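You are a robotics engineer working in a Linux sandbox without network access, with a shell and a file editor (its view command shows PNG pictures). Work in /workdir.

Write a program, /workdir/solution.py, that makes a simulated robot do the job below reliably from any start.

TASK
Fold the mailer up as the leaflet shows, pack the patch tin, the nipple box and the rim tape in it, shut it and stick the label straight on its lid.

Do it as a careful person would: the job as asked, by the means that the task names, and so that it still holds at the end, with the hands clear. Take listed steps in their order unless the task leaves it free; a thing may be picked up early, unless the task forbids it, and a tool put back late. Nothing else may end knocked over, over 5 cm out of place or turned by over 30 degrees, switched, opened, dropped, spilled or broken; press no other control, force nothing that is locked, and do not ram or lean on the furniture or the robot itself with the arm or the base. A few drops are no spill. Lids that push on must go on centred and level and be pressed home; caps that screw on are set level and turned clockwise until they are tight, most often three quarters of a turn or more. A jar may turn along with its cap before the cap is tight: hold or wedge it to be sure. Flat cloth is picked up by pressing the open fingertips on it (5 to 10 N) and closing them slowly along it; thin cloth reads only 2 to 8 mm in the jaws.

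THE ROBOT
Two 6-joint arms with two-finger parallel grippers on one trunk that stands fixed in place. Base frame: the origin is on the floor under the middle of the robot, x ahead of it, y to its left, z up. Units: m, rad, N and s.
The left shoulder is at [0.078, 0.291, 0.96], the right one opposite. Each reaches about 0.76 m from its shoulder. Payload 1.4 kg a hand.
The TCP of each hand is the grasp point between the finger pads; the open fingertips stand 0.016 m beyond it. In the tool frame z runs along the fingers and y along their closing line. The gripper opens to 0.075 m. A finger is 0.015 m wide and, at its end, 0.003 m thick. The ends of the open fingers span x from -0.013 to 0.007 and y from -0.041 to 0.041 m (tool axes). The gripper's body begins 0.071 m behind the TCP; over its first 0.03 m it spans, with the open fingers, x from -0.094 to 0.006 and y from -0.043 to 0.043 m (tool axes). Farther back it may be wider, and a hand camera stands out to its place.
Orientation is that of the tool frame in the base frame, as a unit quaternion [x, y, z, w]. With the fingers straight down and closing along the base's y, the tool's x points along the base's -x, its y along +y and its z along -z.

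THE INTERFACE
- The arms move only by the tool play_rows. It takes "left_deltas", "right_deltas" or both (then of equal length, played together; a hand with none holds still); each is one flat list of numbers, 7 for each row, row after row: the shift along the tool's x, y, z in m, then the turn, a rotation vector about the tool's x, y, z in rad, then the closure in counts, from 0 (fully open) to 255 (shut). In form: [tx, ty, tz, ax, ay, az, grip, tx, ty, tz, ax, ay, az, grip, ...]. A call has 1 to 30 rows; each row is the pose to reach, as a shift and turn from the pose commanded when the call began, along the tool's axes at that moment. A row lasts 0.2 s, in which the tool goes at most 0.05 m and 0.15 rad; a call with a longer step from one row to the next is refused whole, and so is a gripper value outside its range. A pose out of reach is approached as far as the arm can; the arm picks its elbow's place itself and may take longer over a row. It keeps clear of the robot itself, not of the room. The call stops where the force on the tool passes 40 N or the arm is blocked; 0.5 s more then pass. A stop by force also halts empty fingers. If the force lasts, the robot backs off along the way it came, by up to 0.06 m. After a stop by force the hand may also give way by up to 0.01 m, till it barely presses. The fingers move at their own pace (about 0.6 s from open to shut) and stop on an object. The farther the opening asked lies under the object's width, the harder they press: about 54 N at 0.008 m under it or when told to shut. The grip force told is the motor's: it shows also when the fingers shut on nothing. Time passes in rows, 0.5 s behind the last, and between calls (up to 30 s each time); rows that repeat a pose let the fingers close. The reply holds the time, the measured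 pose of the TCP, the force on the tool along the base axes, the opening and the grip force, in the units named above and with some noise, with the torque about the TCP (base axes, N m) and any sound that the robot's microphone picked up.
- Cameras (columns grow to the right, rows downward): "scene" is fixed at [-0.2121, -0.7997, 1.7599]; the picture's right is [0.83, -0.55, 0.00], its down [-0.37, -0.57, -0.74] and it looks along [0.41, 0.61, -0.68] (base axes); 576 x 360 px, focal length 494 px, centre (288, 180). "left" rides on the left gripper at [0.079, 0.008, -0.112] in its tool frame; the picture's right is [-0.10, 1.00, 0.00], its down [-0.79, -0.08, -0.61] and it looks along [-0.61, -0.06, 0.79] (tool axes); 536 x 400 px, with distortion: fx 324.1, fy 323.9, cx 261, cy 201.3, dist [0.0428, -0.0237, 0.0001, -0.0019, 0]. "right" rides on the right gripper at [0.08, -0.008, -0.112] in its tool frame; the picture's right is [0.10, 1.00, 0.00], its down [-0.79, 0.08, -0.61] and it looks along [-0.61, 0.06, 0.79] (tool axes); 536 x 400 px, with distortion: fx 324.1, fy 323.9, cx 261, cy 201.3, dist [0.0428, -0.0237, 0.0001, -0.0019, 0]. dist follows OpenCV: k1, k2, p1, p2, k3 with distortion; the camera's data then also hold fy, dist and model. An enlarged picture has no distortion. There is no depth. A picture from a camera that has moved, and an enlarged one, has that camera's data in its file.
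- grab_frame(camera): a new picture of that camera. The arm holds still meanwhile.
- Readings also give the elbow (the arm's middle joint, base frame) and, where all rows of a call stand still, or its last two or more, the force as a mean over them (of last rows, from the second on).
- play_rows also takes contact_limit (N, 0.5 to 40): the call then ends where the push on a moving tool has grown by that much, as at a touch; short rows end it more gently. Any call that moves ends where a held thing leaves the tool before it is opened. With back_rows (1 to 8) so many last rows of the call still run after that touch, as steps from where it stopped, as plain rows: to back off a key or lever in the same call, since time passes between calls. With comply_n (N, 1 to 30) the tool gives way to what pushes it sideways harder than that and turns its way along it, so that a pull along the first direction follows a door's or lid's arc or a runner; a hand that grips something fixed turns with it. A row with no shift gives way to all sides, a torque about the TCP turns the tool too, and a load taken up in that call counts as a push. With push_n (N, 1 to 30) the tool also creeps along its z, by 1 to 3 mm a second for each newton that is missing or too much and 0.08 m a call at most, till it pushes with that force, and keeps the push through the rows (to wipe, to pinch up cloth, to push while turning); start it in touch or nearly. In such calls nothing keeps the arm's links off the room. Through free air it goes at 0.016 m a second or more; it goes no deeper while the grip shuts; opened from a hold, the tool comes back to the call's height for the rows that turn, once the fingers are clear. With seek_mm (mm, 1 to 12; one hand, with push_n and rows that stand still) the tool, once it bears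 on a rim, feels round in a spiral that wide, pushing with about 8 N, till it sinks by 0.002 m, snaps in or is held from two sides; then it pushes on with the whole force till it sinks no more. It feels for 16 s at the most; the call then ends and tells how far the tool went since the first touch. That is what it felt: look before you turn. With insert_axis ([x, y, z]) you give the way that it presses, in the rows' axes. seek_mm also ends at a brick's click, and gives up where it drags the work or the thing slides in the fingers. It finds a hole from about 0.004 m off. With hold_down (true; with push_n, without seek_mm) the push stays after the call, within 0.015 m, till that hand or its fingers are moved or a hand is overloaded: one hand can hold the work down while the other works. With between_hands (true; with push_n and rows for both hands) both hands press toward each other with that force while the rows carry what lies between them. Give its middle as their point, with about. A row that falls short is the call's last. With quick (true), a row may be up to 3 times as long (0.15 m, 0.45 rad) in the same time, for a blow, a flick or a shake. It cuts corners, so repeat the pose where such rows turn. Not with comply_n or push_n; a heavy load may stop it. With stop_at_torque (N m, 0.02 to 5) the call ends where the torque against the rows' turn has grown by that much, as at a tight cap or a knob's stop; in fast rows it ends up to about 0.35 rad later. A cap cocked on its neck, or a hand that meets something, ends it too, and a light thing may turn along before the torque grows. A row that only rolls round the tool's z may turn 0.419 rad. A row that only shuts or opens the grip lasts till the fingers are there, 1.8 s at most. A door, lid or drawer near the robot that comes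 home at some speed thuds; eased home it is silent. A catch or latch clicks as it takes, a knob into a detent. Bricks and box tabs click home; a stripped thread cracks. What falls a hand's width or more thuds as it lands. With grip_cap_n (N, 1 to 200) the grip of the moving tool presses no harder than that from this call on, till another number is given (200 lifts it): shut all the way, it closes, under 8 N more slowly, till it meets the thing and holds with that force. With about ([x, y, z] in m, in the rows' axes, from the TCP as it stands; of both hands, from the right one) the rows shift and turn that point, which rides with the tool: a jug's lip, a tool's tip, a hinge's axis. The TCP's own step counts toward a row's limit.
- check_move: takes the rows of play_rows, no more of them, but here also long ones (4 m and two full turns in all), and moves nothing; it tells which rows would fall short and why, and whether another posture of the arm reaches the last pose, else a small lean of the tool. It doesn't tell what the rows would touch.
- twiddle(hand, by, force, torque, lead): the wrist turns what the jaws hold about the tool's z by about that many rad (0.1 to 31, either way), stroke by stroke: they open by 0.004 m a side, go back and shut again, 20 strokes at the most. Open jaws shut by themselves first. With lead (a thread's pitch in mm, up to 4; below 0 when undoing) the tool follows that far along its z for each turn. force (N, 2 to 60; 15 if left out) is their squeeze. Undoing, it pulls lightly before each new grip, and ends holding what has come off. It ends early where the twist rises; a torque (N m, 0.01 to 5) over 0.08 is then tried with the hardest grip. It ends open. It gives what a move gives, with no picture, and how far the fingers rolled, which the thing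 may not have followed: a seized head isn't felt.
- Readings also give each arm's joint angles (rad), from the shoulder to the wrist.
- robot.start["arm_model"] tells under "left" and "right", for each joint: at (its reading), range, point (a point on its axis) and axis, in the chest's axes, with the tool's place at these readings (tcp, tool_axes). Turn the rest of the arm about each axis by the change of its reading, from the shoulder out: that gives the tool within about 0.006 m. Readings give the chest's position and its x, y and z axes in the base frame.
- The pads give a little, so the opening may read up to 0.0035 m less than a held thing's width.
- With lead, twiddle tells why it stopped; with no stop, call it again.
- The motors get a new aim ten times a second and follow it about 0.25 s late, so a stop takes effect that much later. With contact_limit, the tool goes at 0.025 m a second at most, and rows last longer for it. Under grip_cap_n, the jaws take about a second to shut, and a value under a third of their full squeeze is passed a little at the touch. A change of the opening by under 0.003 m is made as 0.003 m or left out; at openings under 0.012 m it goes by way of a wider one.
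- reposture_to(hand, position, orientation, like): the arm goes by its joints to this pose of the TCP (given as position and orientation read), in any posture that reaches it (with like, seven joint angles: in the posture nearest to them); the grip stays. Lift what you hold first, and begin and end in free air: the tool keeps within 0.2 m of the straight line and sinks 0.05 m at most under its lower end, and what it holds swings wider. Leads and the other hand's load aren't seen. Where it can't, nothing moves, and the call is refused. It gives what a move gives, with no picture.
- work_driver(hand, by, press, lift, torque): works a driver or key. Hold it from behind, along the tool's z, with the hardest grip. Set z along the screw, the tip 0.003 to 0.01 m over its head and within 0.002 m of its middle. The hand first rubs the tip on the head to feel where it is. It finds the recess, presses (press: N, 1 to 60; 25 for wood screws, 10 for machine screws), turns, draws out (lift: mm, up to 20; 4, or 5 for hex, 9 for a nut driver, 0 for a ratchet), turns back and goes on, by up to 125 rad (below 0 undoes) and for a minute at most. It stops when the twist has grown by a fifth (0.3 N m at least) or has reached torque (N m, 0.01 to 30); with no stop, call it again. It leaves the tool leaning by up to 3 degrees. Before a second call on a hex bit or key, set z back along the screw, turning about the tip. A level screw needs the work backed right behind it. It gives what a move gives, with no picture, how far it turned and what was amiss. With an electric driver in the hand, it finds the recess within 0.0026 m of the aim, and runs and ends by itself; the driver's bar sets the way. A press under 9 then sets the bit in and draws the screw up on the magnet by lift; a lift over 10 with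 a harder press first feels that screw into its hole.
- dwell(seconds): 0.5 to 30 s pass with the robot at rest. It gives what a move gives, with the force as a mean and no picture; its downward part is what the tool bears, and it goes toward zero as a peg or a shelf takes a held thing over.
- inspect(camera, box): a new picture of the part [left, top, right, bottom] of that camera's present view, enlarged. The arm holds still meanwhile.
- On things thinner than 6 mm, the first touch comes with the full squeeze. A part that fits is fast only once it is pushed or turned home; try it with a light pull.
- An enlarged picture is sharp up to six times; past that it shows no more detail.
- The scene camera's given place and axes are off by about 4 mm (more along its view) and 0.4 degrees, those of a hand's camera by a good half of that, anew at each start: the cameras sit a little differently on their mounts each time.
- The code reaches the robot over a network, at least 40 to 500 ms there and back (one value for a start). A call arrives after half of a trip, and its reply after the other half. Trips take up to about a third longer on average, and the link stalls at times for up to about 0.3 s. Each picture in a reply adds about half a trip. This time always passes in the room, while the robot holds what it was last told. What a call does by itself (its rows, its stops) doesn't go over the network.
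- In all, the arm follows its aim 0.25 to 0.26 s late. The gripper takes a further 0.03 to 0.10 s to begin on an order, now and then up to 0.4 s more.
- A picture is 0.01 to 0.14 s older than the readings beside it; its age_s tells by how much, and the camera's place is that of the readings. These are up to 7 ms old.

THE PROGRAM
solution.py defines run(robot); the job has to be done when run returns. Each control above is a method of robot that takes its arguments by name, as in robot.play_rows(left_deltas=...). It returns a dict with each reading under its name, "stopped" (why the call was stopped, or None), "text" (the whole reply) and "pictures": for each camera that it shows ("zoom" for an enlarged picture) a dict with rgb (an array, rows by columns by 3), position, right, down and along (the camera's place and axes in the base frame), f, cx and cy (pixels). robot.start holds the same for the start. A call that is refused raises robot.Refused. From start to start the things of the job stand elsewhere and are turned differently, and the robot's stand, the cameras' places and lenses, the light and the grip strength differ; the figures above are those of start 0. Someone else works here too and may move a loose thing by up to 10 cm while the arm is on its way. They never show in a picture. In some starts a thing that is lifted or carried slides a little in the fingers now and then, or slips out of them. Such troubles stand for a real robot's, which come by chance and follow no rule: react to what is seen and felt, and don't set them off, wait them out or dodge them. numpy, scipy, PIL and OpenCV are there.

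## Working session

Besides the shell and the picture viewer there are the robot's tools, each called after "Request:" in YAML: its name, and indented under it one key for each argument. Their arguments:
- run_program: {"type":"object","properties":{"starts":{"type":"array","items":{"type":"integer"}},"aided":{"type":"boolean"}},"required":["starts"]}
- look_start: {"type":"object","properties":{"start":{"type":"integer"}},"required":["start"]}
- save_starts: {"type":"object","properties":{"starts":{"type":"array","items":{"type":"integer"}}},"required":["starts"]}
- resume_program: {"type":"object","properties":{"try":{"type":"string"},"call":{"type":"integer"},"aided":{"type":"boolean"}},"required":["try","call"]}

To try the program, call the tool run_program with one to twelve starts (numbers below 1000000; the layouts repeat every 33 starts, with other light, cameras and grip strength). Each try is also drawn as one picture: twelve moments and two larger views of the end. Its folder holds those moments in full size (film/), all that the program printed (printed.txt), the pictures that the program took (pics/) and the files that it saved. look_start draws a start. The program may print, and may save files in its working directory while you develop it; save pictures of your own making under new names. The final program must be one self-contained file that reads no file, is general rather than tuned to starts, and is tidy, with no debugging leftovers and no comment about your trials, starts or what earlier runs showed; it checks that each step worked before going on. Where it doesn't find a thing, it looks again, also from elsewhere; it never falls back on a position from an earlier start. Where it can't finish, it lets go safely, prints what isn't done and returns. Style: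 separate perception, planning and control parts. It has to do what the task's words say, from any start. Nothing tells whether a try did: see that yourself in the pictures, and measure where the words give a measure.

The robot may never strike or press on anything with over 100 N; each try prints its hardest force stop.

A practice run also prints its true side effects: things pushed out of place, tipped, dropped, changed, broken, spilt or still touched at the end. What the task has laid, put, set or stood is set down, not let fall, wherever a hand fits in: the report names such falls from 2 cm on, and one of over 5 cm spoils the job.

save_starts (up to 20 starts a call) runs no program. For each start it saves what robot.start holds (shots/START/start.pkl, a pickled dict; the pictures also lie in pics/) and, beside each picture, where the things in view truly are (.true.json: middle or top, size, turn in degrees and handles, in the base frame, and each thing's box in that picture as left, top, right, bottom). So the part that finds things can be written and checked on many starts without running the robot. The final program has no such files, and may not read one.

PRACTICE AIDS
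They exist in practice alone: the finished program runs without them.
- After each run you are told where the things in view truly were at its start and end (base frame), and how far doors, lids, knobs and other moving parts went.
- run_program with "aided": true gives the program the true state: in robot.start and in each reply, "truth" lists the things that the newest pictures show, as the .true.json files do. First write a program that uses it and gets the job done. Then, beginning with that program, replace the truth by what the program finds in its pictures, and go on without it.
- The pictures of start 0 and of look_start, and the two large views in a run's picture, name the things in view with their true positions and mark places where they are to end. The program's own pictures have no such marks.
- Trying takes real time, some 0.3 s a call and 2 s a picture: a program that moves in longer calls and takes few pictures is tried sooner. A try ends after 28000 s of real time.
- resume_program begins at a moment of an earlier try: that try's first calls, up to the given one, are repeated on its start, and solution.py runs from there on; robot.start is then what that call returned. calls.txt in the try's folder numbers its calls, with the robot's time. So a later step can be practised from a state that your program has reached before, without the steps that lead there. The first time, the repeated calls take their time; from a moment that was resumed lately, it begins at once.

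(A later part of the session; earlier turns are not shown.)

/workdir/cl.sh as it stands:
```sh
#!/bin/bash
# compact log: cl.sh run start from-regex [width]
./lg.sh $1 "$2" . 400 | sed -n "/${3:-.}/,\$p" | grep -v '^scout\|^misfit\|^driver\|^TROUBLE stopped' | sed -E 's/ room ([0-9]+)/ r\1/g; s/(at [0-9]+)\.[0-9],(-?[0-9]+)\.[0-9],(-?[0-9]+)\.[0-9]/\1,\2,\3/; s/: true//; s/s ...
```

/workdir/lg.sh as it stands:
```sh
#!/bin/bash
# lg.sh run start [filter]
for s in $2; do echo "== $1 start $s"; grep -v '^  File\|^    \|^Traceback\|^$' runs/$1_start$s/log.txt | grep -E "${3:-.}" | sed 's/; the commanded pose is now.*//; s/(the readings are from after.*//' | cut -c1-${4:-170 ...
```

Request:
run_program:
  starts: [1,2,3,5,6,7,8,9,11,12,13,14]
  aided: true

```text
start 1: the program ran to its end; ended at 1904 s after 1178 calls; force stops 0; side effects: none; picture: runs/089_start1/film.png
truly, at the start (base frame, m): mailer middle [0.398, 0.161, 0.731], turned -109.0 degrees; patch tin middle [0.415, -0.182, 0.742], turned -10.0 degrees; mailer inside top [0.402, 0.16, 0.733], turned -109.0 degrees; nipple box middle [0.399, -0.252, 0.742], turned -19.0 degrees; rim tape middle [0.377, -0.323, 0.742], turned -14.0 degrees; label middle [0.426, 0.468, 0.805], turned -68.0 degrees; mailer right inner wall middle [0.331, -0.031, 0.731], turned to 0.0 degrees (shut 90.0, open 0.0); mailer right wall top middle [0.344, 0.006, 0.731], turned to 0.0 degrees (shut 90.0, open 0.0); mailer right outer wall middle [0.357, 0.043, 0.731], turned to -0.0 degrees (shut 90.0, open 0.0); spares tray middle [0.397, -0.254, 0.736], turned -14.0 degrees; mailer right back ear middle [0.448, 0.027, 0.731], turned to 0.0 degrees (shut 90.0, open 0.0); mailer front wall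 middle [0.31, 0.192, 0.731], turned to 0.0 degrees (shut 90.0, open 0.0); mailer right front ear middle [0.275, 0.088, 0.731], turned to -0.0 degrees (shut 90.0, open 0.0); mailer left front ear middle [0.348, 0.296, 0.731], turned to -0.0 degrees (shut 90.0, open 0.0); mailer right lid wing middle [0.537, 0.003, 0.731], turned to 0.0 degrees (shut 90.0, open 0.0); mailer left outer wall middle [0.439, 0.28, 0.731], turned to -0.0 degrees (shut 90.0, open 0.0)
truly, at the end (base frame, m): mailer middle [0.371, 0.138, 0.731], turned -81.0 degrees; label middle [0.376, 0.124, 0.804], turned -81.0 degrees; mailer left wall top middle [0.358, 0.222, 0.804], turned to 91.5 degrees (shut 90.0, open 0.0); mailer left outer wall middle [0.357, 0.225, 0.768], turned to 89.6 degrees (shut 90.0, open 0.0); mailer left lid wing middle [0.361, 0.214, 0.775], turned to 89.2 degrees (shut 90.0, open 0.0); mailer left inner wall middle [0.358, 0.218, 0.768], turned to 87.9 degrees (shut 90.0, open 0.0); mailer left front ear middle [0.326, 0.217, 0.767], turned to 89.5 degrees (shut 90.0, open 0.0); mailer lid middle [0.371, 0.138, 0.802], turned to 91.4 degrees (shut 90.0, open 0.0); label feeder middle [0.46, 0.482, 0.767], turned -68.0 degrees; mailer back wall middle [0.426, 0.147, 0.768], turned to 91.0 degrees (shut 90.0, open 0.0); mailer right wall top middle [0.384, 0.054, 0.804], turned to 90.6 degrees (shut 90.0, open 0.0); mailer tuck flap middle [0.318, 0.129, 0.767], turned to 88.3 degrees (shut 90.0, open 0.0); mailer front wall middle [0.315, 0.129, 0.768], turned to 89.3 degrees (shut 90.0, open 0.0); spares tray middle [0.402, -0.254, 0.736], turned -17.0 degrees; mailer right outer wall middle [0.385, 0.05, 0.768], turned to 89.6 degrees (shut 90.0, open 0.0);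 mailer right lid wing middle [0.385, 0.062, 0.775], turned to 89.2 degrees (shut 90.0, open 0.0)
truly, parts that move: mailer right inner wall turns from 90 (shut) to 0 (open) degrees: 0 at the start, 0 to 99.4 on the way, 88.8 at the end; mailer right wall top turns from 90 (shut) to 0 (open) degrees: 0 at the start, 0 to 97.8 on the way, 90.6 at the end; mailer right outer wall turns from 90 (shut) to 0 (open) degrees: -0 at the start, -0 to 92.8 on the way, 89.6 at the end; mailer right back ear turns from 90 (shut) to 0 (open) degrees: 0 at the start, -9.7 to 143.5 on the way, 89.5 at the end; mailer front wall turns from 90 (shut) to 0 (open) degrees: 0 at the start, 0 to 156.1 on the way, 89.3 at the end; mailer right front ear turns from 90 (shut) to 0 (open) degrees: -0 at the start, -57.4 to 141.5 on the way, 89.5 at the end; mailer left front ear turns from 90 (shut) to 0 (open) degrees: -0 at the start, -57.4 to 145.7 on the way, 89.5 at the end; mailer right lid wing turns from 90 (shut) to 0 (open) degrees: 0 at the start, -2.6 to 154.7 on the way, 89.2 at the end
raise_front raise_back turn_ears_in roll_sides pack crease_lid shut stick_label DONE
real 3243 s, cpu 297 s

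start 2: the program ran to its end; ended at 369 s after 187 calls; force stops 0; side effects: none; picture: runs/089_start2/film.png
truly, at the start (base frame, m): mailer middle [0.41, -0.025, 0.731], turned -89.0 degrees; patch tin middle [0.672, -0.395, 0.742], turned -129.0 degrees; mailer inside top [0.414, -0.025, 0.733], turned -89.0 degrees; nipple box middle [0.619, -0.347, 0.742], turned -138.0 degrees; rim tape middle [0.567, -0.293, 0.742], turned -133.0 degrees; label middle [0.496, 0.321, 0.805], turned -100.0 degrees; rim plug middle [0.367, 0.526, 0.752], turned -90.0 degrees; rim plug middle [0.403, 0.526, 0.752], turned -90.0 degrees; blue nipple driver middle [0.512, 0.54, 0.796], turned -90.0 degrees; rim plug middle [0.367, 0.562, 0.752], turned -90.0 degrees; rim plug middle [0.403, 0.562, 0.752], turned -90.0 degrees; rim plug middle [0.367, 0.598, 0.752], turned -90.0 degrees; rim plug middle [0.403, 0.598, 0.752], turned -90.0 degrees; plug rack middle [0.385, 0.58, 0.741], turned -90.0 degrees; rim plug middle [0.367, 0.634, 0.752], turned -90.0 degrees; rim plug middle [0.403, 0.634, 0.752], turned -90.0 degrees
truly, at the end (base frame, m): mailer middle [0.402, -0.025, 0.732], turned -89.0 degrees; patch tin middle [0.672, -0.395, 0.742], turned -129.0 degrees; mailer inside top [0.406, -0.025, 0.733], turned -89.0 degrees; nipple box middle [0.619, -0.347, 0.742], turned -138.0 degrees; rim tape middle [0.567, -0.293, 0.742], turned -133.0 degrees; label middle [0.496, 0.321, 0.805], turned -100.0 degrees; mailer left inner wall middle [0.397, 0.179, 0.732], turned to -0.0 degrees (shut 90.0, open 0.0); mailer left wall top middle [0.398, 0.14, 0.732], turned to -0.0 degrees (shut 90.0, open 0.0); mailer left outer wall middle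 [0.399, 0.1, 0.732], turned to 0.0 degrees (shut 90.0, open 0.0); mailer left front ear middle [0.308, 0.083, 0.733], turned to 0.1 degrees (shut 90.0, open 0.0); mailer right inner wall middle [0.407, -0.229, 0.732], turned to -0.0 degrees (shut 90.0, open 0.0); mailer right front ear middle [0.313, -0.137, 0.733], turned to 0.6 degrees (shut 90.0, open 0.0); mailer right wall top middle [0.406, -0.19, 0.732], turned to -0.0 degrees (shut 90.0, open 0.0); mailer left back ear middle [0.491, 0.087, 0.732], turned to 0.0 degrees (shut 90.0, open 0.0); mailer right outer wall middle [0.405, -0.15, 0.732], turned to 0.1 degrees (shut 90.0, open 0.0); label feeder middle [0.532, 0.315, 0.767], turned -100.0 degrees
truly, parts that move: mailer left outer wall turns from 90 (shut) to 0 (open) degrees: -0 at the start, -0 to 0.1 on the way, 0 at the end; mailer left front ear turns from 90 (shut) to 0 (open) degrees: 0 at the start, 0 to 0.1 on the way, 0.1 at the end; mailer left wall top turns from 90 (shut) to 0 (open) degrees: 0 at the start, 0 to 0 on the way, -0 at the end; mailer front wall turns from 90 (shut) to 0 (open) degrees: -0 at the start, -0 to 2.2 on the way, 2.2 at the end; mailer left inner wall turns from 90 (shut) to 0 (open) degrees: 0 at the start, 0 to 0 on the way, -0 at the end; mailer left back ear turns from 90 (shut) to 0 (open) degrees: 0 at the start, 0 to 0 on the way, 0 at the end; mailer back wall turns from 90 (shut) to 0 (open) degrees: -0 at the start, -0.5 to -0 on the way, -0 at the end; mailer right front ear turns from 90 (shut) to 0 (open) degrees: -0 at the start, -0 to 0.6 on the way, 0.6 at the end
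FAILED Trouble('the front wall does not come off the table')
real 469 s, cpu 67 s

start 3: the program ran to its end; ended at 2477 s after 1379 calls; force stops 0; side effects: none; picture: runs/089_start3/film.png
truly, at the start (base frame, m): mailer middle [0.408, 0.012, 0.731], turned -91.0 degrees; patch tin middle [0.557, -0.332, 0.742], turned 161.0 degrees; mailer inside top [0.412, 0.012, 0.733], turned -91.0 degrees; nipple box middle [0.583, -0.265, 0.742], turned 152.0 degrees; rim tape middle [0.616, -0.198, 0.742], turned 157.0 degrees; label middle [0.422, 0.416, 0.805], turned -115.0 degrees; mailer left front ear middle [0.318, 0.123, 0.731], turned to -0.0 degrees (shut 90.0, open 0.0); mailer left outer wall middle [0.409, 0.137, 0.731], turned to -0.0 degrees (shut 90.0, open 0.0); mailer front wall middle [0.315, 0.013, 0.731], turned to 0.0 degrees (shut 90.0, open 0.0); mailer left wall top middle [0.41, 0.177, 0.731], turned to 0.0 degrees (shut 90.0, open 0.0); mailer left inner wall middle [0.41, 0.216, 0.731], turned to 0.0 degrees (shut 90.0, open 0.0); mailer left back ear middle [0.501, 0.121, 0.731], turned to 0.0 degrees (shut 90.0, open 0.0); mailer right front ear middle [0.315, -0.097, 0.731], turned to -0.0 degrees (shut 90.0, open 0.0); mailer back wall middle [0.501, 0.011, 0.731], turned to -0.0 degrees (shut 90.0, open 0.0); mailer right outer wall middle [0.406, -0.113, 0.731], turned to -0.0 degrees (shut 90.0, open 0.0); mailer left lid wing middle [0.593, 0.114, 0.731], turned to 0.0 degrees (shut 90.0, open 0.0)
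truly, at the end (base frame, m): label middle [0.392, -0.146, 0.804], turned -92.0 degrees; mailer right wall top middle [0.388, -0.219, 0.804], turned to 90.7 degrees (shut 90.0, open 0.0); mailer right lid wing middle [0.39, -0.212, 0.775], turned to 89.2 degrees (shut 90.0, open 0.0); mailer right outer wall middle [0.388, -0.223, 0.768], turned to 89.6 degrees (shut 90.0, open 0.0); mailer right inner wall middle [0.388, -0.216, 0.768], turned to 88.7 degrees (shut 90.0, open 0.0); mailer lid middle [0.391, -0.134, 0.802], turned to 91.4 degrees (shut 90.0, open 0.0); mailer left wall top middle [0.392, -0.049, 0.804], turned to 91.5 degrees (shut 90.0, open 0.0); mailer left front ear middle [0.361, -0.048, 0.767], turned to 89.5 degrees (shut 90.0, open 0.0); mailer front wall middle [0.333, -0.133, 0.768], turned to 89.3 degrees (shut 90.0, open 0.0); mailer tuck flap middle [0.336, -0.133, 0.767], turned to 88.3 degrees (shut 90.0, open 0.0); mailer left outer wall middle [0.392, -0.046, 0.768], turned to 89.6 degrees (shut 90.0, open 0.0); mailer left lid wing middle [0.394, -0.058, 0.775], turned to 90.7 degrees (shut 90.0, open 0.0); mailer left inner wall middle [0.392, -0.053, 0.768], turned to 88.0 degrees (shut 90.0, open 0.0); mailer back wall middle [0.446, -0.136, 0.768], turned to 91.0 degrees (shut 90.0, open 0.0); spares tray middle [0.586, -0.264, 0.736], turned 157.0 degrees; label feeder middle [0.456, 0.401, 0.767], turned -115.0 degrees
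truly, parts that move: mailer left front ear turns from 90 (shut) to 0 (open) degrees: -0 at the start, -44 to 146.4 on the way, 89.5 at the end; mailer left outer wall turns from 90 (shut) to 0 (open) degrees: -0 at the start, -0.1 to 90.3 on the way, 89.6 at the end; mailer front wall turns from 90 (shut) to 0 (open) degrees: 0 at the start, 0 to 152.3 on the way, 89.3 at the end; mailer left wall top turns from 90 (shut) to 0 (open) degrees: 0 at the start, -0.9 to 99.2 on the way, 91.5 at the end; mailer left inner wall turns from 90 (shut) to 0 (open) degrees: 0 at the start, -0.7 to 108 on the way, 88 at the end; mailer left back ear turns from 90 (shut) to 0 (open) degrees: 0 at the start, -21 to 142.1 on the way, 89.5 at the end; mailer right front ear turns from 90 (shut) to 0 (open) degrees: -0 at the start, -44 to 146.1 on the way, 89.5 at the end; mailer back wall turns from 90 (shut) to 0 (open) degrees: -0 at the start, -0.2 to 145.5 on the way, 91 at the end
raise_front raise_back turn_ears_in roll_sides pack crease_lid shut stick_label DONE
real 3897 s, cpu 369 s

start 5: the program ran to its end; ended at 1063 s after 561 calls; force stops 1, the hardest at 43 N; side effects: none; picture: runs/089_start5/film.png
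truly, at the start (base frame, m): mailer middle [0.364, -0.01, 0.731], turned -61.0 degrees; patch tin middle [0.267, -0.363, 0.742], turned 104.0 degrees; mailer inside top [0.368, -0.008, 0.733], turned -61.0 degrees; nipple box middle [0.338, -0.349, 0.742], turned 95.0 degrees; rim tape middle [0.411, -0.341, 0.742], turned 100.0 degrees; label middle [0.356, 0.347, 0.805], turned -70.0 degrees; blue nipple driver middle [0.412, 0.49, 0.796], turned -90.0 degrees; label feeder middle [0.391, 0.36, 0.767], turned -70.0 degrees; driver holder middle [0.41, 0.49, 0.753], turned -90.0 degrees; spares tray middle [0.34, -0.351, 0.736], turned 100.0 degrees; plug rack middle [0.285, 0.53, 0.741], turned -90.0 degrees; mailer right inner wall middle [0.462, -0.189, 0.731], turned to 0.0 degrees (shut 90.0, open 0.0); mailer right front ear middle [0.336, -0.15, 0.731], turned to -0.0 degrees (shut 90.0, open 0.0); mailer right wall top middle [0.443, -0.155, 0.731], turned to 0.0 degrees (shut 90.0, open 0.0); mailer right outer wall middle [0.424, -0.12, 0.731], turned to -0.0 degrees (shut 90.0, open 0.0); front wheel middle [0.405, 0.745, 0.93], turned -90.0 degrees
truly, at the end (base frame, m): mailer middle [0.233, -0.148, 0.733], turned -85.0 degrees; patch tin middle [0.267, -0.363, 0.742], turned 104.0 degrees; mailer inside top [0.237, -0.148, 0.735], turned -85.0 degrees; nipple box middle [0.338, -0.349, 0.742], turned 95.0 degrees; rim tape middle [0.411, -0.341, 0.742], turned 100.0 degrees; label middle [0.356, 0.347, 0.805], turned -70.0 degrees; mailer tuck flap middle [0.362, -0.14, 0.931], turned to -0.1 degrees (shut 90.0, open 0.0); mailer lid middle [0.319, -0.143, 0.854], turned to -26.5 degrees (shut 90.0, open 0.0); mailer right lid wing middle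 [0.328, -0.247, 0.852], turned to 0.2 degrees (shut 90.0, open 0.0); blue nipple driver middle [0.412, 0.49, 0.796], turned -90.0 degrees; rim plug middle [0.267, 0.476, 0.752], turned -90.0 degrees; rim plug middle [0.303, 0.476, 0.752], turned -90.0 degrees; mailer right wall top middle [0.241, -0.235, 0.805], turned to 81.2 degrees (shut 90.0, open 0.0); label feeder middle [0.391, 0.36, 0.767], turned -70.0 degrees; rim plug middle [0.267, 0.512, 0.752], turned -90.0 degrees; rim plug middle [0.303, 0.512, 0.752], turned -90.0 degrees
truly, parts that move: mailer right inner wall turns from 90 (shut) to 0 (open) degrees: 0 at the start, -0.8 to 107 on the way, 98.2 at the end; mailer right front ear turns from 90 (shut) to 0 (open) degrees: -0 at the start, -54.2 to 147.7 on the way, 89.5 at the end; mailer right wall top turns from 90 (shut) to 0 (open) degrees: 0 at the start, -1 to 99.4 on the way, 81.2 at the end; mailer right outer wall turns from 90 (shut) to 0 (open) degrees: -0 at the start, -2 to 92.5 on the way, 89.7 at the end; mailer left lid wing turns from 90 (shut) to 0 (open) degrees: 0 at the start, -5.2 to 0.2 on the way, -5.2 at the end; mailer left inner wall turns from 90 (shut) to 0 (open) degrees: 0 at the start, -0.1 to 1.3 on the way, 1.2 at the end; mailer front wall turns from 90 (shut) to 0 (open) degrees: 0 at the start, 0 to 155.2 on the way, 88.3 at the end; mailer left back ear turns from 90 (shut) to 0 (open) degrees: 0 at the start, -19.6 to 142 on the way, 79.6 at the end
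raise_front raise_back turn_ears_in FAILED Trouble('the mailer is lost from sight')
real 1646 s, cpu 226 s

start 6: the program ran to its end; ended at 1613 s after 988 calls; force stops 0; side effects: none; picture: runs/089_start6/film.png
truly, at the start (base frame, m): mailer middle [0.436, -0.002, 0.731], turned -57.0 degrees; patch tin middle [0.351, -0.472, 0.742], turned 160.0 degrees; mailer inside top [0.44, 0.001, 0.733], turned -57.0 degrees; nipple box middle [0.378, -0.405, 0.742], turned 151.0 degrees; rim tape middle [0.412, -0.339, 0.742], turned 156.0 degrees; label middle [0.45, 0.326, 0.805], turned -84.0 degrees; blue nipple driver middle [0.462, 0.49, 0.796], turned -90.0 degrees; rim plug middle [0.353, 0.476, 0.752], turned -90.0 degrees; rim plug middle [0.353, 0.512, 0.752], turned -90.0 degrees; driver holder middle [0.46, 0.49, 0.753], turned -90.0 degrees; rim plug middle [0.353, 0.548, 0.752], turned -90.0 degrees; label feeder middle [0.487, 0.33, 0.767], turned -84.0 degrees; plug rack middle [0.335, 0.53, 0.741], turned -90.0 degrees; rim plug middle [0.353, 0.584, 0.752], turned -90.0 degrees; spares tray middle [0.381, -0.404, 0.736], turned 156.0 degrees; front wheel middle [0.455, 0.745, 0.93], turned -90.0 degrees
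truly, at the end (base frame, m): label middle [0.392, -0.116, 0.804], turned -97.0 degrees; mailer right wall top middle [0.382, -0.194, 0.805], turned to 85.7 degrees (shut 90.0, open 0.0); mailer right lid wing middle [0.385, -0.187, 0.775], turned to 89.3 degrees (shut 90.0, open 0.0); mailer right outer wall middle [0.382, -0.198, 0.768], turned to 89.6 degrees (shut 90.0, open 0.0); mailer right inner wall middle [0.382, -0.191, 0.769], turned to 93.7 degrees (shut 90.0, open 0.0); mailer lid middle [0.39, -0.11, 0.802], turned to 91.4 degrees (shut 90.0, open 0.0); spares tray middle [0.381, -0.404, 0.736], turned 156.0 degrees; mailer front wall middle [0.333, -0.104, 0.768], turned to 89.3 degrees (shut 90.0, open 0.0); mailer tuck flap middle [0.336, -0.104, 0.767], turned to 88.2 degrees (shut 90.0, open 0.0); mailer left wall top middle [0.398, -0.025, 0.804], turned to 90.8 degrees (shut 90.0, open 0.0); mailer back wall middle [0.446, -0.115, 0.768], turned to 91.0 degrees (shut 90.0, open 0.0); mailer left outer wall middle [0.399, -0.022, 0.768], turned to 89.6 degrees (shut 90.0, open 0.0); mailer left lid wing middle [0.399, -0.033, 0.775], turned to 89.2 degrees (shut 90.0, open 0.0); mailer left inner wall middle [0.398, -0.029, 0.768], turned to 88.7 degrees (shut 90.0, open 0.0); label feeder middle [0.487, 0.33, 0.767], turned -84.0 degrees; blue nipple driver middle [0.462, 0.49, 0.796], turned -90.0 degrees
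truly, parts that move: mailer right front ear turns from 90 (shut) to 0 (open) degrees: -0 at the start, -9.8 to 145.3 on the way, 89.5 at the end; mailer left inner wall turns from 90 (shut) to 0 (open) degrees: 0 at the start, 0 to 100.3 on the way, 88.7 at the end; mailer left outer wall turns from 90 (shut) to 0 (open) degrees: -0 at the start, -0 to 90.3 on the way, 89.6 at the end; mailer left wall top turns from 90 (shut) to 0 (open) degrees: 0 at the start, -0.4 to 99.6 on the way, 90.8 at the end; mailer left front ear turns from 90 (shut) to 0 (open) degrees: -0 at the start, -9.8 to 142.2 on the way, 89.5 at the end; mailer left back ear turns from 90 (shut) to 0 (open) degrees: 0 at the start, -8.6 to 141.6 on the way, 89.5 at the end; mailer front wall turns from 90 (shut) to 0 (open) degrees: 0 at the start, 0 to 141.2 on the way, 89.3 at the end; mailer back wall turns from 90 (shut) to 0 (open) degrees: -0 at the start, -0.4 to 145.2 on the way, 91 at the end
raise_front raise_back turn_ears_in roll_sides pack crease_lid shut stick_label DONE
real 2832 s, cpu 375 s

start 7: the program ran to its end; ended at 1744 s after 1075 calls; force stops 0; side effects: none; picture: runs/089_start7/film.png
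truly, at the start (base frame, m): mailer middle [0.441, 0.087, 0.731], turned -74.0 degrees; patch tin middle [0.497, -0.241, 0.742], turned 110.0 degrees; mailer inside top [0.445, 0.088, 0.733], turned -74.0 degrees; nipple box middle [0.566, -0.22, 0.742], turned 101.0 degrees; rim tape middle [0.638, -0.203, 0.742], turned 106.0 degrees; label middle [0.454, 0.435, 0.805], turned -113.0 degrees; mailer left front ear middle [0.323, 0.168, 0.731], turned to -0.0 degrees (shut 90.0, open 0.0); mailer left outer wall middle [0.407, 0.208, 0.731], turned to -0.0 degrees (shut 90.0, open 0.0); mailer left wall top middle [0.396, 0.246, 0.731], turned to 0.0 degrees (shut 90.0, open 0.0); mailer left inner wall middle [0.385, 0.284, 0.731], turned to 0.0 degrees (shut 90.0, open 0.0); mailer front wall middle [0.352, 0.062, 0.731], turned to 0.0 degrees (shut 90.0, open 0.0); mailer left back ear middle [0.499, 0.218, 0.731], turned to 0.0 degrees (shut 90.0, open 0.0); mailer back wall middle [0.53, 0.112, 0.731], turned to -0.0 degrees (shut 90.0, open 0.0); mailer right front ear middle [0.382, -0.044, 0.731], turned to -0.0 degrees (shut 90.0, open 0.0); mailer right outer wall middle [0.475, -0.033, 0.731], turned to -0.0 degrees (shut 90.0, open 0.0); mailer left lid wing middle [0.59, 0.237, 0.731], turned to 0.0 degrees (shut 90.0, open 0.0)
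truly, at the end (base frame, m): label middle [0.384, -0.141, 0.804], turned -97.0 degrees; mailer right wall top middle [0.373, -0.215, 0.804], turned to 91.9 degrees (shut 90.0, open 0.0); mailer right lid wing middle [0.376, -0.207, 0.775], turned to 89.5 degrees (shut 90.0, open 0.0); mailer right outer wall middle [0.373, -0.218, 0.768], turned to 89.6 degrees (shut 90.0, open 0.0); mailer right inner wall middle [0.374, -0.211, 0.768], turned to 87.5 degrees (shut 90.0, open 0.0); mailer lid middle [0.381, -0.13, 0.802], turned to 91.4 degrees (shut 90.0, open 0.0); mailer front wall middle [0.324, -0.125, 0.768], turned to 89.3 degrees (shut 90.0, open 0.0); mailer tuck flap middle [0.327, -0.125, 0.767], turned to 88.3 degrees (shut 90.0, open 0.0); mailer back wall middle [0.437, -0.135, 0.768], turned to 91.0 degrees (shut 90.0, open 0.0); mailer left wall top middle [0.389, -0.045, 0.805], turned to 87.5 degrees (shut 90.0, open 0.0); mailer left outer wall middle [0.389, -0.042, 0.768], turned to 89.6 degrees (shut 90.0, open 0.0); mailer left lid wing middle [0.39, -0.054, 0.775], turned to 91.0 degrees (shut 90.0, open 0.0); mailer left inner wall middle [0.388, -0.049, 0.769], turned to 92.0 degrees (shut 90.0, open 0.0); spares tray middle [0.569, -0.221, 0.736], turned 106.0 degrees; label feeder middle [0.488, 0.421, 0.767], turned -113.0 degrees
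truly, parts that move: mailer left front ear turns from 90 (shut) to 0 (open) degrees: -0 at the start, -53.5 to 144.1 on the way, 89.5 at the end; mailer left outer wall turns from 90 (shut) to 0 (open) degrees: -0 at the start, -0 to 90.3 on the way, 89.6 at the end; mailer left wall top turns from 90 (shut) to 0 (open) degrees: 0 at the start, -0.3 to 99.7 on the way, 87.5 at the end; mailer left inner wall turns from 90 (shut) to 0 (open) degrees: 0 at the start, -0.1 to 109.5 on the way, 92 at the end; mailer front wall turns from 90 (shut) to 0 (open) degrees: 0 at the start, 0 to 153.6 on the way, 89.3 at the end; mailer left back ear turns from 90 (shut) to 0 (open) degrees: 0 at the start, -19.5 to 144.1 on the way, 89.5 at the end; mailer back wall turns from 90 (shut) to 0 (open) degrees: -0 at the start, -0.2 to 145.5 on the way, 91 at the end; mailer right front ear turns from 90 (shut) to 0 (open) degrees: -0 at the start, -53.5 to 142.5 on the way, 89.5 at the end
raise_front raise_back turn_ears_in roll_sides pack crease_lid shut stick_label DONE
real 3159 s, cpu 458 s

start 8: the program ran to its end; ended at 1075 s after 630 calls; force stops 0; side effects: none; picture: runs/089_start8/film.png
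truly, at the start (base frame, m): mailer middle [0.453, 0.05, 0.731], turned -59.0 degrees; patch tin middle [0.491, -0.254, 0.742], turned 45.0 degrees; mailer inside top [0.456, 0.052, 0.733], turned -59.0 degrees; nipple box middle [0.54, -0.307, 0.742], turned 36.0 degrees; rim tape middle [0.586, -0.365, 0.742], turned 41.0 degrees; label middle [0.488, 0.43, 0.805], turned -74.0 degrees; mailer left front ear middle [0.318, 0.098, 0.731], turned to -0.0 degrees (shut 90.0, open 0.0); mailer left outer wall middle [0.389, 0.158, 0.731], turned to -0.0 degrees (shut 90.0, open 0.0); mailer left wall top middle [0.369, 0.192, 0.731], turned to 0.0 degrees (shut 90.0, open 0.0); mailer right front ear middle [0.43, -0.091, 0.731], turned to -0.0 degrees (shut 90.0, open 0.0); mailer left inner wall middle [0.349, 0.226, 0.731], turned to 0.0 degrees (shut 90.0, open 0.0); mailer front wall middle [0.373, 0.003, 0.731], turned to 0.0 degrees (shut 90.0, open 0.0); mailer left back ear middle [0.475, 0.192, 0.731], turned to 0.0 degrees (shut 90.0, open 0.0); mailer right outer wall middle [0.516, -0.057, 0.731], turned to -0.0 degrees (shut 90.0, open 0.0); mailer right wall top middle [0.537, -0.092, 0.731], turned to 0.0 degrees (shut 90.0, open 0.0); mailer right inner wall middle [0.557, -0.125, 0.731], turned to 0.0 degrees (shut 90.0, open 0.0)
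truly, at the end (base frame, m): mailer middle [0.382, 0.042, 0.731], turned -83.0 degrees; patch tin middle [0.491, -0.254, 0.742], turned 45.0 degrees; mailer inside top [0.386, 0.043, 0.733], turned -83.0 degrees; nipple box middle [0.54, -0.307, 0.742], turned 36.0 degrees; rim tape middle [0.586, -0.365, 0.742], turned 41.0 degrees; label middle [0.488, 0.43, 0.805], turned -74.0 degrees; mailer right lid wing middle [0.462, -0.053, 0.859], turned to -0.6 degrees (shut 90.0, open 0.0); mailer right inner wall middle [0.394, -0.059, 0.804], turned to 56.0 degrees (shut 90.0, open 0.0); mailer right wall top middle [0.399, -0.094, 0.789], turned to 57.6 degrees (shut 90.0, open 0.0); mailer right front ear middle [0.359, -0.05, 0.768], turned to 82.3 degrees (shut 90.0, open 0.0); mailer tuck flap middle [0.456, 0.051, 0.946], turned to 0.0 degrees (shut 90.0, open 0.0); mailer right outer wall middle [0.396, -0.07, 0.759], turned to 47.5 degrees (shut 90.0, open 0.0); mailer left lid wing middle [0.435, 0.154, 0.858], turned to 0.1 degrees (shut 90.0, open 0.0); mailer right back ear middle [0.427, -0.041, 0.769], turned to 82.1 degrees (shut 90.0, open 0.0); mailer left front ear middle [0.337, 0.126, 0.768], turned to 81.2 degrees (shut 90.0, open 0.0); mailer lid middle [0.448, 0.05, 0.859], turned to -0.3 degrees (shut 90.0, open 0.0)
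truly, parts that move: mailer left front ear turns from 90 (shut) to 0 (open) degrees: -0 at the start, -42.5 to 145.8 on the way, 81.2 at the end; mailer left outer wall turns from 90 (shut) to 0 (open) degrees: -0 at the start, -0.1 to 6.5 on the way, 0.5 at the end; mailer left wall top turns from 90 (shut) to 0 (open) degrees: 0 at the start, -0.3 to 0.4 on the way, 0.3 at the end; mailer right front ear turns from 90 (shut) to 0 (open) degrees: -0 at the start, -42.5 to 144.2 on the way, 82.3 at the end; mailer left inner wall turns from 90 (shut) to 0 (open) degrees: 0 at the start, -0.1 to 0.4 on the way, 0.3 at the end; mailer front wall turns from 90 (shut) to 0 (open) degrees: 0 at the start, 0 to 151.9 on the way, 85.6 at the end; mailer left back ear turns from 90 (shut) to 0 (open) degrees: 0 at the start, -20.2 to 144.4 on the way, 80.8 at the end; mailer right outer wall turns from 90 (shut) to 0 (open) degrees: -0 at the start, -0.3 to 93.5 on the way, 47.5 at the end
raise_front raise_back turn_ears_in FAILED Trouble('a side wall does not click home')
real 1682 s, cpu 190 s

start 9: the program ran to its end; ended at 1501 s after 734 calls; force stops 1, the hardest at 44 N; side effects: none; picture: runs/089_start9/film.png
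truly, at the start (base frame, m): mailer middle [0.399, -0.019, 0.731], turned -122.0 degrees; patch tin middle [0.48, -0.469, 0.742], turned 161.0 degrees; mailer inside top [0.402, -0.021, 0.733], turned -122.0 degrees; nipple box middle [0.506, -0.401, 0.742], turned 152.0 degrees; rim tape middle [0.539, -0.335, 0.742], turned 157.0 degrees; label middle [0.35, 0.358, 0.805], turned -94.0 degrees; blue nipple driver middle [0.412, 0.49, 0.796], turned -90.0 degrees; label feeder middle [0.387, 0.356, 0.767], turned -94.0 degrees; driver holder middle [0.41, 0.49, 0.753], turned -90.0 degrees; plug rack middle [0.285, 0.53, 0.741], turned -90.0 degrees; front wheel middle [0.405, 0.745, 0.93], turned -90.0 degrees; mailer left inner wall middle [0.508, 0.154, 0.731], turned to 0.0 degrees (shut 90.0, open 0.0); mailer left front ear middle [0.381, 0.124, 0.731], turned to -0.0 degrees (shut 90.0, open 0.0); spares tray middle [0.509, -0.4, 0.736], turned 157.0 degrees; mailer left wall top middle [0.487, 0.12, 0.731], turned to 0.0 degrees (shut 90.0, open 0.0); mailer left outer wall middle [0.466, 0.087, 0.731], turned to -0.0 degrees (shut 90.0, open 0.0)
truly, at the end (base frame, m): mailer middle [0.316, -0.116, 0.734], turned -17.0 degrees; patch tin middle [0.48, -0.469, 0.742], turned 161.0 degrees; mailer inside top [0.317, -0.112, 0.736], turned -17.0 degrees; nipple box middle [0.506, -0.401, 0.742], turned 152.0 degrees; rim tape middle [0.539, -0.335, 0.742], turned 157.0 degrees; label middle [0.35, 0.358, 0.805], turned -94.0 degrees; blue nipple driver middle [0.412, 0.49, 0.796], turned -90.0 degrees; rim plug middle [0.267, 0.476, 0.752], turned -90.0 degrees; rim plug middle [0.303, 0.476, 0.752], turned -90.0 degrees; label feeder middle [0.387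, 0.356, 0.767], turned -94.0 degrees; rim plug middle [0.267, 0.512, 0.752], turned -90.0 degrees; rim plug middle [0.303, 0.512, 0.752], turned -90.0 degrees; rim plug middle [0.267, 0.548, 0.752], turned -90.0 degrees; rim plug middle [0.303, 0.548, 0.752], turned -90.0 degrees; plug rack middle [0.285, 0.53, 0.741], turned -90.0 degrees; rim plug middle [0.267, 0.584, 0.752], turned -90.0 degrees
truly, parts that move: mailer left inner wall turns from 90 (shut) to 0 (open) degrees: 0 at the start, -0.5 to 0.2 on the way, -0.5 at the end; mailer left front ear turns from 90 (shut) to 0 (open) degrees: -0 at the start, -52 to 149.1 on the way, 83.9 at the end; mailer left wall top turns from 90 (shut) to 0 (open) degrees: 0 at the start, -1.6 to 1.2 on the way, -1.6 at the end; mailer left outer wall turns from 90 (shut) to 0 (open) degrees: -0 at the start, -13.2 to 6.3 on the way, -13.2 at the end; mailer front wall turns from 90 (shut) to 0 (open) degrees: 0 at the start, 0 to 153.2 on the way, 90 at the end; mailer right inner wall turns from 90 (shut) to 0 (open) degrees: 0 at the start, -0.1 to 109.4 on the way, 62.2 at the end; mailer right wall top turns from 90 (shut) to 0 (open) degrees: 0 at the start, 0 to 98 on the way, 52.4 at the end; mailer right outer wall turns from 90 (shut) to 0 (open) degrees: -0 at the start, -0.1 to 92.3 on the way, 50.4 at the end
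raise_front raise_back turn_ears_in FAILED Trouble('the mailer is lost from sight')
real 2385 s, cpu 332 s

start 11: the program ran to its end; ended at 2447 s after 1207 calls; force stops 0; side effects: none; picture: runs/089_start11/film.png
truly, at the start (base frame, m): mailer middle [0.316, -0.03, 0.731], turned -92.0 degrees; patch tin middle [0.542, -0.379, 0.742], turned -169.0 degrees; mailer inside top [0.32, -0.03, 0.733], turned -92.0 degrees; nipple box middle [0.532, -0.308, 0.742], turned -178.0 degrees; rim tape middle [0.527, -0.234, 0.742], turned -173.0 degrees; label middle [0.319, 0.328, 0.805], turned -96.0 degrees; mailer left outer wall middle [0.32, 0.095, 0.731], turned to -0.0 degrees (shut 90.0, open 0.0); mailer left wall top middle [0.321, 0.134, 0.731], turned to 0.0 degrees (shut 90.0, open 0.0); mailer left back ear middle [0.411, 0.077, 0.731], turned to 0.0 degrees (shut 90.0, open 0.0); mailer left front ear middle [0.228, 0.083, 0.731], turned to -0.0 degrees (shut 90.0, open 0.0); mailer left inner wall middle [0.322, 0.174, 0.731], turned to 0.0 degrees (shut 90.0, open 0.0); mailer back wall middle [0.409, -0.033, 0.731], turned to -0.0 degrees (shut 90.0, open 0.0); mailer front wall middle [0.223, -0.027, 0.731], turned to 0.0 degrees (shut 90.0, open 0.0); mailer left lid wing middle [0.503, 0.068, 0.731], turned to 0.0 degrees (shut 90.0, open 0.0); mailer lid middle [0.5, -0.036, 0.731], turned to -0.0 degrees (shut 90.0, open 0.0); mailer right outer wall middle [0.311, -0.155, 0.731], turned to -0.0 degrees (shut 90.0, open 0.0)
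truly, at the end (base frame, m): label middle [0.271, 0.15, 0.927], turned 120.0 degrees; mailer lid middle [0.381, -0.132, 0.802], turned to 91.4 degrees (shut 90.0, open 0.0); mailer left wall top middle [0.381, -0.047, 0.804], turned to 93.2 degrees (shut 90.0, open 0.0); mailer front wall middle [0.323, -0.131, 0.768], turned to 89.4 degrees (shut 90.0, open 0.0); mailer tuck flap middle [0.326, -0.131, 0.767], turned to 88.2 degrees (shut 90.0, open 0.0); mailer right wall top middle [0.379, -0.217, 0.805], turned to 85.4 degrees (shut 90.0, open 0.0); mailer left lid wing middle [0.383, -0.056, 0.775], turned to 92.1 degrees (shut 90.0, open 0.0); mailer left inner wall middle [0.381, -0.051, 0.768], turned to 86.2 degrees (shut 90.0, open 0.0); mailer left outer wall middle [0.381, -0.044, 0.768], turned to 89.6 degrees (shut 90.0, open 0.0); mailer back wall middle [0.436, -0.133, 0.768], turned to 91.0 degrees (shut 90.0, open 0.0); mailer right lid wing middle [0.381, -0.21, 0.775], turned to 89.2 degrees (shut 90.0, open 0.0); mailer right inner wall middle [0.379, -0.214, 0.769], turned to 94.0 degrees (shut 90.0, open 0.0); mailer right outer wall middle [0.379, -0.221, 0.768], turned to 89.6 degrees (shut 90.0, open 0.0); spares tray middle [0.534, -0.306, 0.736], turned -173.0 degrees; label feeder middle [0.356, 0.324, 0.767], turned -96.0 degrees; mailer leaflet middle [0.798, -0.037, 0.863], turned -96.0 degrees
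truly, parts that move: mailer left outer wall turns from 90 (shut) to 0 (open) degrees: -0 at the start, -0 to 90.4 on the way, 89.6 at the end; mailer left wall top turns from 90 (shut) to 0 (open) degrees: 0 at the start, 0 to 99.7 on the way, 93.2 at the end; mailer left back ear turns from 90 (shut) to 0 (open) degrees: 0 at the start, -20.3 to 143 on the way, 89.5 at the end; mailer left front ear turns from 90 (shut) to 0 (open) degrees: -0 at the start, -47.7 to 143.7 on the way, 89.5 at the end; mailer left inner wall turns from 90 (shut) to 0 (open) degrees: 0 at the start, 0 to 101.8 on the way, 86.2 at the end; mailer back wall turns from 90 (shut) to 0 (open) degrees: -0 at the start, -0 to 145.6 on the way, 91 at the end; mailer front wall turns from 90 (shut) to 0 (open) degrees: 0 at the start, 0 to 153.3 on the way, 89.4 at the end; mailer left lid wing turns from 90 (shut) to 0 (open) degrees: 0 at the start, -1.4 to 157.5 on the way, 92.1 at the end
raise_front raise_back turn_ears_in roll_sides pack crease_lid shut FAILED Trouble('the label does not sit straight on the lid')
real 4143 s, cpu 558 s

start 12: the program ran to its end; ended at 1081 s after 622 calls; force stops 0; side effects: none; picture: runs/089_start12/film.png
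truly, at the start (base frame, m): mailer middle [0.303, 0.088, 0.731], turned -105.0 degrees; patch tin middle [0.519, -0.379, 0.742], turned -160.0 degrees; mailer inside top [0.307, 0.087, 0.733], turned -105.0 degrees; nipple box middle [0.497, -0.31, 0.742], turned -169.0 degrees; rim tape middle [0.48, -0.238, 0.742], turned -164.0 degrees; label middle [0.338, 0.422, 0.805], turned -84.0 degrees; mailer back wall middle [0.393, 0.063, 0.731], turned to -0.0 degrees (shut 90.0, open 0.0); mailer front wall middle [0.214, 0.112, 0.731], turned to -0.0 degrees (shut 90.0, open 0.0); mailer left outer wall middle [0.336, 0.208, 0.731], turned to -0.0 degrees (shut 90.0, open 0.0); mailer left back ear middle [0.421, 0.17, 0.731], turned to 0.0 degrees (shut 90.0, open 0.0); mailer left front ear middle [0.244, 0.218, 0.731], turned to -0.0 degrees (shut 90.0, open 0.0); mailer right outer wall middle [0.271, -0.033, 0.731], turned to -0.0 degrees (shut 90.0, open 0.0); spares tray middle [0.499, -0.308, 0.736], turned -164.0 degrees; mailer right back ear middle [0.363, -0.043, 0.731], turned to 0.0 degrees (shut 90.0, open 0.0); mailer left wall top middle [0.347, 0.247, 0.731], turned to 0.0 degrees (shut 90.0, open 0.0); mailer right front ear middle [0.186, 0.006, 0.731], turned to -0.0 degrees (shut 90.0, open 0.0)
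truly, at the end (base frame, m): mailer middle [0.385, 0.047, 0.731], turned -87.0 degrees; patch tin middle [0.52, -0.379, 0.742], turned -160.0 degrees; mailer inside top [0.389, 0.047, 0.733], turned -87.0 degrees; nipple box middle [0.498, -0.31, 0.742], turned -169.0 degrees; rim tape middle [0.481, -0.238, 0.742], turned -164.0 degrees; label middle [0.338, 0.422, 0.805], turned -84.0 degrees; mailer right lid wing middle [0.457, -0.054, 0.859], turned to 0.1 degrees (shut 90.0, open 0.0); mailer right inner wall middle [0.39, -0.053, 0.807], turned to 52.6 degrees (shut 90.0, open 0.0); mailer right wall top middle [0.392, -0.087, 0.791], turned to 56.1 degrees (shut 90.0, open 0.0); mailer tuck flap middle [0.459, 0.05, 0.946], turned to 0.0 degrees (shut 90.0, open 0.0); mailer right front ear middle [0.357, -0.041, 0.767], turned to 85.5 degrees (shut 90.0, open 0.0); mailer right outer wall middle [0.391, -0.065, 0.76], turned to 50.0 degrees (shut 90.0, open 0.0); mailer right back ear middle [0.423, -0.039, 0.768], turned to 83.1 degrees (shut 90.0, open 0.0); mailer lid middle [0.452, 0.05, 0.859], turned to -0.8 degrees (shut 90.0, open 0.0); mailer left lid wing middle [0.447, 0.154, 0.859], turned to 0.1 degrees (shut 90.0, open 0.0); mailer left front ear middle [0.349, 0.132, 0.767], turned to 85.6 degrees (shut 90.0, open 0.0)
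truly, parts that move: mailer back wall turns from 90 (shut) to 0 (open) degrees: -0 at the start, -0 to 146 on the way, 85.8 at the end; mailer front wall turns from 90 (shut) to 0 (open) degrees: -0 at the start, -0 to 155 on the way, 88.7 at the end; mailer left outer wall turns from 90 (shut) to 0 (open) degrees: -0 at the start, -0 to 5.6 on the way, 0.5 at the end; mailer left back ear turns from 90 (shut) to 0 (open) degrees: 0 at the start, -20.4 to 142.7 on the way, 80.2 at the end; mailer left front ear turns from 90 (shut) to 0 (open) degrees: -0 at the start, -59.5 to 152.9 on the way, 85.6 at the end; mailer right outer wall turns from 90 (shut) to 0 (open) degrees: -0 at the start, -6.2 to 92.1 on the way, 50 at the end; mailer right back ear turns from 90 (shut) to 0 (open) degrees: 0 at the start, -9.9 to 143.2 on the way, 83.1 at the end; mailer left wall top turns from 90 (shut) to 0 (open) degrees: 0 at the start, 0 to 0.7 on the way, 0.6 at the end
raise_front raise_back turn_ears_in FAILED Trouble('a side wall does not click home')
real 1720 s, cpu 170 s

start 13: the program ran to its end; ended at 327 s after 194 calls; force stops 1, the hardest at 40 N; side effects: none; picture: runs/089_start13/film.png
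truly, at the start (base frame, m): mailer middle [0.44, -0.063, 0.731], turned -80.0 degrees; patch tin middle [0.426, -0.381, 0.742], turned 93.0 degrees; mailer inside top [0.444, -0.063, 0.733], turned -80.0 degrees; nipple box middle [0.499, -0.38, 0.742], turned 84.0 degrees; rim tape middle [0.572, -0.384, 0.742], turned 89.0 degrees; label middle [0.468, 0.361, 0.805], turned -82.0 degrees; mailer left front ear middle [0.33, 0.029, 0.731], turned to -0.0 degrees (shut 90.0, open 0.0); mailer front wall middle [0.349, -0.08, 0.731], turned to 0.0 degrees (shut 90.0, open 0.0); mailer left outer wall middle [0.417, 0.06, 0.731], turned to -0.0 degrees (shut 90.0, open 0.0); mailer left wall top middle [0.41, 0.099, 0.731], turned to 0.0 degrees (shut 90.0, open 0.0); mailer left inner wall middle [0.403, 0.138, 0.731], turned to 0.0 degrees (shut 90.0, open 0.0); mailer right front ear middle [0.369, -0.188, 0.731], turned to -0.0 degrees (shut 90.0, open 0.0); mailer right inner wall middle [0.476, -0.264, 0.731], turned to 0.0 degrees (shut 90.0, open 0.0); mailer right wall top middle [0.469, -0.225, 0.731], turned to 0.0 degrees (shut 90.0, open 0.0); mailer left back ear middle [0.51, 0.062, 0.731], turned to 0.0 degrees (shut 90.0, open 0.0); mailer right outer wall middle [0.462, -0.186, 0.731], turned to -0.0 degrees (shut 90.0, open 0.0)
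truly, at the end (base frame, m): mailer middle [0.43, -0.062, 0.732], turned -79.0 degrees; patch tin middle [0.426, -0.381, 0.742], turned 93.0 degrees; mailer inside top [0.434, -0.061, 0.733], turned -79.0 degrees; nipple box middle [0.499, -0.38, 0.742], turned 84.0 degrees; rim tape middle [0.572, -0.384, 0.742], turned 89.0 degrees; label middle [0.468, 0.361, 0.805], turned -82.0 degrees; mailer left inner wall middle [0.392, 0.139, 0.732], turned to -0.0 degrees (shut 90.0, open 0.0); mailer left wall top middle [0.399, 0.1, 0.732], turned to -0.0 degrees (shut 90.0, open 0.0); mailer right inner wall middle [0.468, -0.262, 0.732], turned to -0.0 degrees (shut 90.0, open 0.0); mailer right wall top middle [0.46, -0.224, 0.732], turned to 0.0 degrees (shut 90.0, open 0.0); mailer right front ear middle [0.36, -0.187, 0.732], turned to 0.0 degrees (shut 90.0, open 0.0); mailer left outer wall middle [0.407, 0.061, 0.732], turned to 0.0 degrees (shut 90.0, open 0.0); mailer right outer wall middle [0.453, -0.184, 0.732], turned to 0.0 degrees (shut 90.0, open 0.0); mailer left back ear middle [0.499, 0.064, 0.732], turned to 0.0 degrees (shut 90.0, open 0.0); mailer left front ear middle [0.319, 0.03, 0.732], turned to 0.2 degrees (shut 90.0, open 0.0); spares tray middle [0.5, -0.382, 0.736], turned 89.0 degrees
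truly, parts that move: mailer left front ear turns from 90 (shut) to 0 (open) degrees: -0 at the start, -0 to 0.2 on the way, 0.2 at the end; mailer front wall turns from 90 (shut) to 0 (open) degrees: 0 at the start, 0 to 0.4 on the way, 0.1 at the end; mailer left outer wall turns from 90 (shut) to 0 (open) degrees: -0 at the start, -0 to -0 on the way, 0 at the end; mailer left wall top turns from 90 (shut) to 0 (open) degrees: 0 at the start, 0 to 0 on the way, -0 at the end; mailer left inner wall turns from 90 (shut) to 0 (open) degrees: 0 at the start, 0 to 0 on the way, -0 at the end; mailer right front ear turns from 90 (shut) to 0 (open) degrees: -0 at the start, -0 to -0 on the way, 0 at the end; mailer right inner wall turns from 90 (shut) to 0 (open) degrees: 0 at the start, 0 to 0 on the way, -0 at the end; mailer right wall top turns from 90 (shut) to 0 (open) degrees: 0 at the start, 0 to 0 on the way, 0 at the end
FAILED Trouble('the front wall does not come off the table (stopped in row 5 (left hand): the force on the tool passed its limit at 40 N (the readings are from after the stop))')
real 459 s, cpu 66 s

start 14: the program ran to its end; ended at 1215 s after 576 calls; force stops 2, the hardest at 47 N; side effects: none; picture: runs/089_start14/film.png
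truly, at the start (base frame, m): mailer middle [0.334, -0.088, 0.731], turned -101.0 degrees; patch tin middle [0.397, -0.331, 0.742], turned 89.0 degrees; mailer inside top [0.338, -0.089, 0.733], turned -101.0 degrees; nipple box middle [0.469, -0.336, 0.742], turned 80.0 degrees; rim tape middle [0.543, -0.346, 0.742], turned 85.0 degrees; label middle [0.338, 0.331, 0.805], turned -65.0 degrees; mailer right inner wall middle [0.295, -0.289, 0.731], turned to 0.0 degrees (shut 90.0, open 0.0); mailer right wall top middle [0.302, -0.25, 0.731], turned to 0.0 degrees (shut 90.0, open 0.0); spares tray middle [0.471, -0.338, 0.736], turned 85.0 degrees; mailer left front ear middle [0.265, 0.037, 0.731], turned to -0.0 degrees (shut 90.0, open 0.0); mailer right back ear middle [0.403, -0.214, 0.731], turned to 0.0 degrees (shut 90.0, open 0.0); mailer right outer wall middle [0.31, -0.211, 0.731], turned to -0.0 degrees (shut 90.0, open 0.0); mailer front wall middle [0.243, -0.071, 0.731], turned to 0.0 degrees (shut 90.0, open 0.0); mailer left outer wall middle [0.358, 0.034, 0.731], turned to -0.0 degrees (shut 90.0, open 0.0); mailer left wall top middle [0.365, 0.073, 0.731], turned to 0.0 degrees (shut 90.0, open 0.0); mailer right lid wing middle [0.495, -0.226, 0.731], turned to 0.0 degrees (shut 90.0, open 0.0)
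truly, at the end (base frame, m): mailer middle [0.453, -0.212, 0.796], turned -62.0 degrees; patch tin middle [0.398, -0.331, 0.742], turned 89.0 degrees; mailer inside top [0.454, -0.212, 0.792], turned -62.0 degrees; nipple box middle [0.47, -0.336, 0.742], turned 79.0 degrees; label middle [0.338, 0.331, 0.805], turned -65.0 degrees; mailer right front ear middle [0.525, -0.268, 0.831], turned to 89.5 degrees (shut 90.0, open 0.0); spares tray middle [0.471, -0.338, 0.736], turned 85.0 degrees; mailer front wall middle [0.486, -0.191, 0.852], turned to 88.3 degrees (shut 90.0, open 0.0); mailer right inner wall middle [0.524, -0.267, 0.799], turned to 85.7 degrees (shut 90.0, open 0.0); mailer right outer wall middle [0.527, -0.273, 0.799], turned to 89.6 degrees (shut 90.0, open 0.0); label feeder middle [0.372, 0.347, 0.767], turned -65.0 degrees; mailer left front ear middle [0.443, -0.116, 0.822], turned to 83.0 degrees (shut 90.0, open 0.0); mailer right wall top middle [0.557, -0.253, 0.797], turned to 93.8 degrees (shut 90.0, open 0.0); mailer left inner wall middle [0.356, -0.033, 0.786], turned to 0.3 degrees (shut 90.0, open 0.0); mailer left outer wall middle [0.393, -0.103, 0.79], turned to 0.0 degrees (shut 90.0, open 0.0); mailer back wall middle [0.484, -0.199, 0.739], turned to 90.9 degrees (shut 90.0, open 0.0)
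truly, parts that move: mailer right inner wall turns from 90 (shut) to 0 (open) degrees: 0 at the start, -0.1 to 110.5 on the way, 85.7 at the end; mailer right wall top turns from 90 (shut) to 0 (open) degrees: 0 at the start, 0 to 97.2 on the way, 93.8 at the end; mailer left front ear turns from 90 (shut) to 0 (open) degrees: -0 at the start, -16.6 to 147.2 on the way, 83 at the end; mailer right back ear turns from 90 (shut) to 0 (open) degrees: 0 at the start, -21.9 to 142.3 on the way, 89.5 at the end; mailer right outer wall turns from 90 (shut) to 0 (open) degrees: -0 at the start, -0.1 to 93.6 on the way, 89.6 at the end; mailer front wall turns from 90 (shut) to 0 (open) degrees: 0 at the start, 0 to 143.9 on the way, 88.3 at the end; mailer left outer wall turns from 90 (shut) to 0 (open) degrees: -0 at the start, -13.6 to 6.6 on the way, 0 at the end; mailer left wall top turns from 90 (shut) to 0 (open) degrees: 0 at the start, -1.6 to 1 on the way, 0 at the end
raise_front raise_back turn_ears_in FAILED Trouble('the mailer is lost from sight')
real 1955 s, cpu 213 s
```

```bash
cd /workdir; for s in 1 3 6 7 11; do echo "-- $s"; grep -a '^laid\|^label\|end true' runs/089_start$s/log.txt | cut -c1-130; done; for s in 2 13; do echo "-- $s"; ./cl.sh 089 $s 'misfit|s1:' 170; grep -a misfit runs/089_start$s/log.txt; done; python3 -c "
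import cv2,glob,numpy as np
ims=[cv2.resize(cv2.imread(glob.glob(f'runs/089_start{s}/s*_end.png')[0]),(400,250)) for s in (1,3,6,7)]
cv2.imwrite('v/a.png',np.hstack(ims))"
```

```text
-- 1
laid [-2.1  1.1  0.   0.   0.  -0.4] 0.87
   end true label [12.6 -0.6 72.5] yaw -0.0 2 [0.802, 0.806]
label [ 2.4  1.4  0.   0.   0.  -0.9] 0.74
-- 3
laid [-5.9  4.6  0.   0.   0.   0.8] 0.87
laid [0.  1.5 0.  0.  0.  0.6] 0.87
   end true label [14.9  7.1 72.5] yaw -0.9 2 [0.802, 0.806]
label [ 0.6  1.5  0.   0.   0.  -0.9] 0.71
-- 6
laid [-5.   1.7  0.   0.   0.  -0.9] 0.87
   end true label [ 4.   2.9 72.5] yaw -2.3 2 [0.802, 0.806]
label [-4.1  1.9  0.   0.   0.  -1.7] 0.70
-- 7
laid [-1.2  1.7  0.   0.   0.  -1.3] 0.84
   end true label [12.5  8.2 72.5] yaw -2.5 2 [0.802, 0.806]
label [-1.7  2.1  0.   0.   0.  -2.1] 0.72
-- 11
laid [14.2 10.4  0.   0.   0.   0. ] 0.83
laid [15.3 10.6  0.   0.   0.  -0.5] 0.78
laid [14.8 10.3  0.   0.   0.  -0.3] 0.78
laid [14.8 10.3  0.   0.   0.  -0.4] 0.77
   end true label [-278.6 -116.   195.5] yaw -149.4 90 [0.859, 0.994]
label [ 13.7 -37.9   0.    0.    0.    1.4] 0.28
-- 2
misfit 1.12
-- 13
misfit 1.06
```

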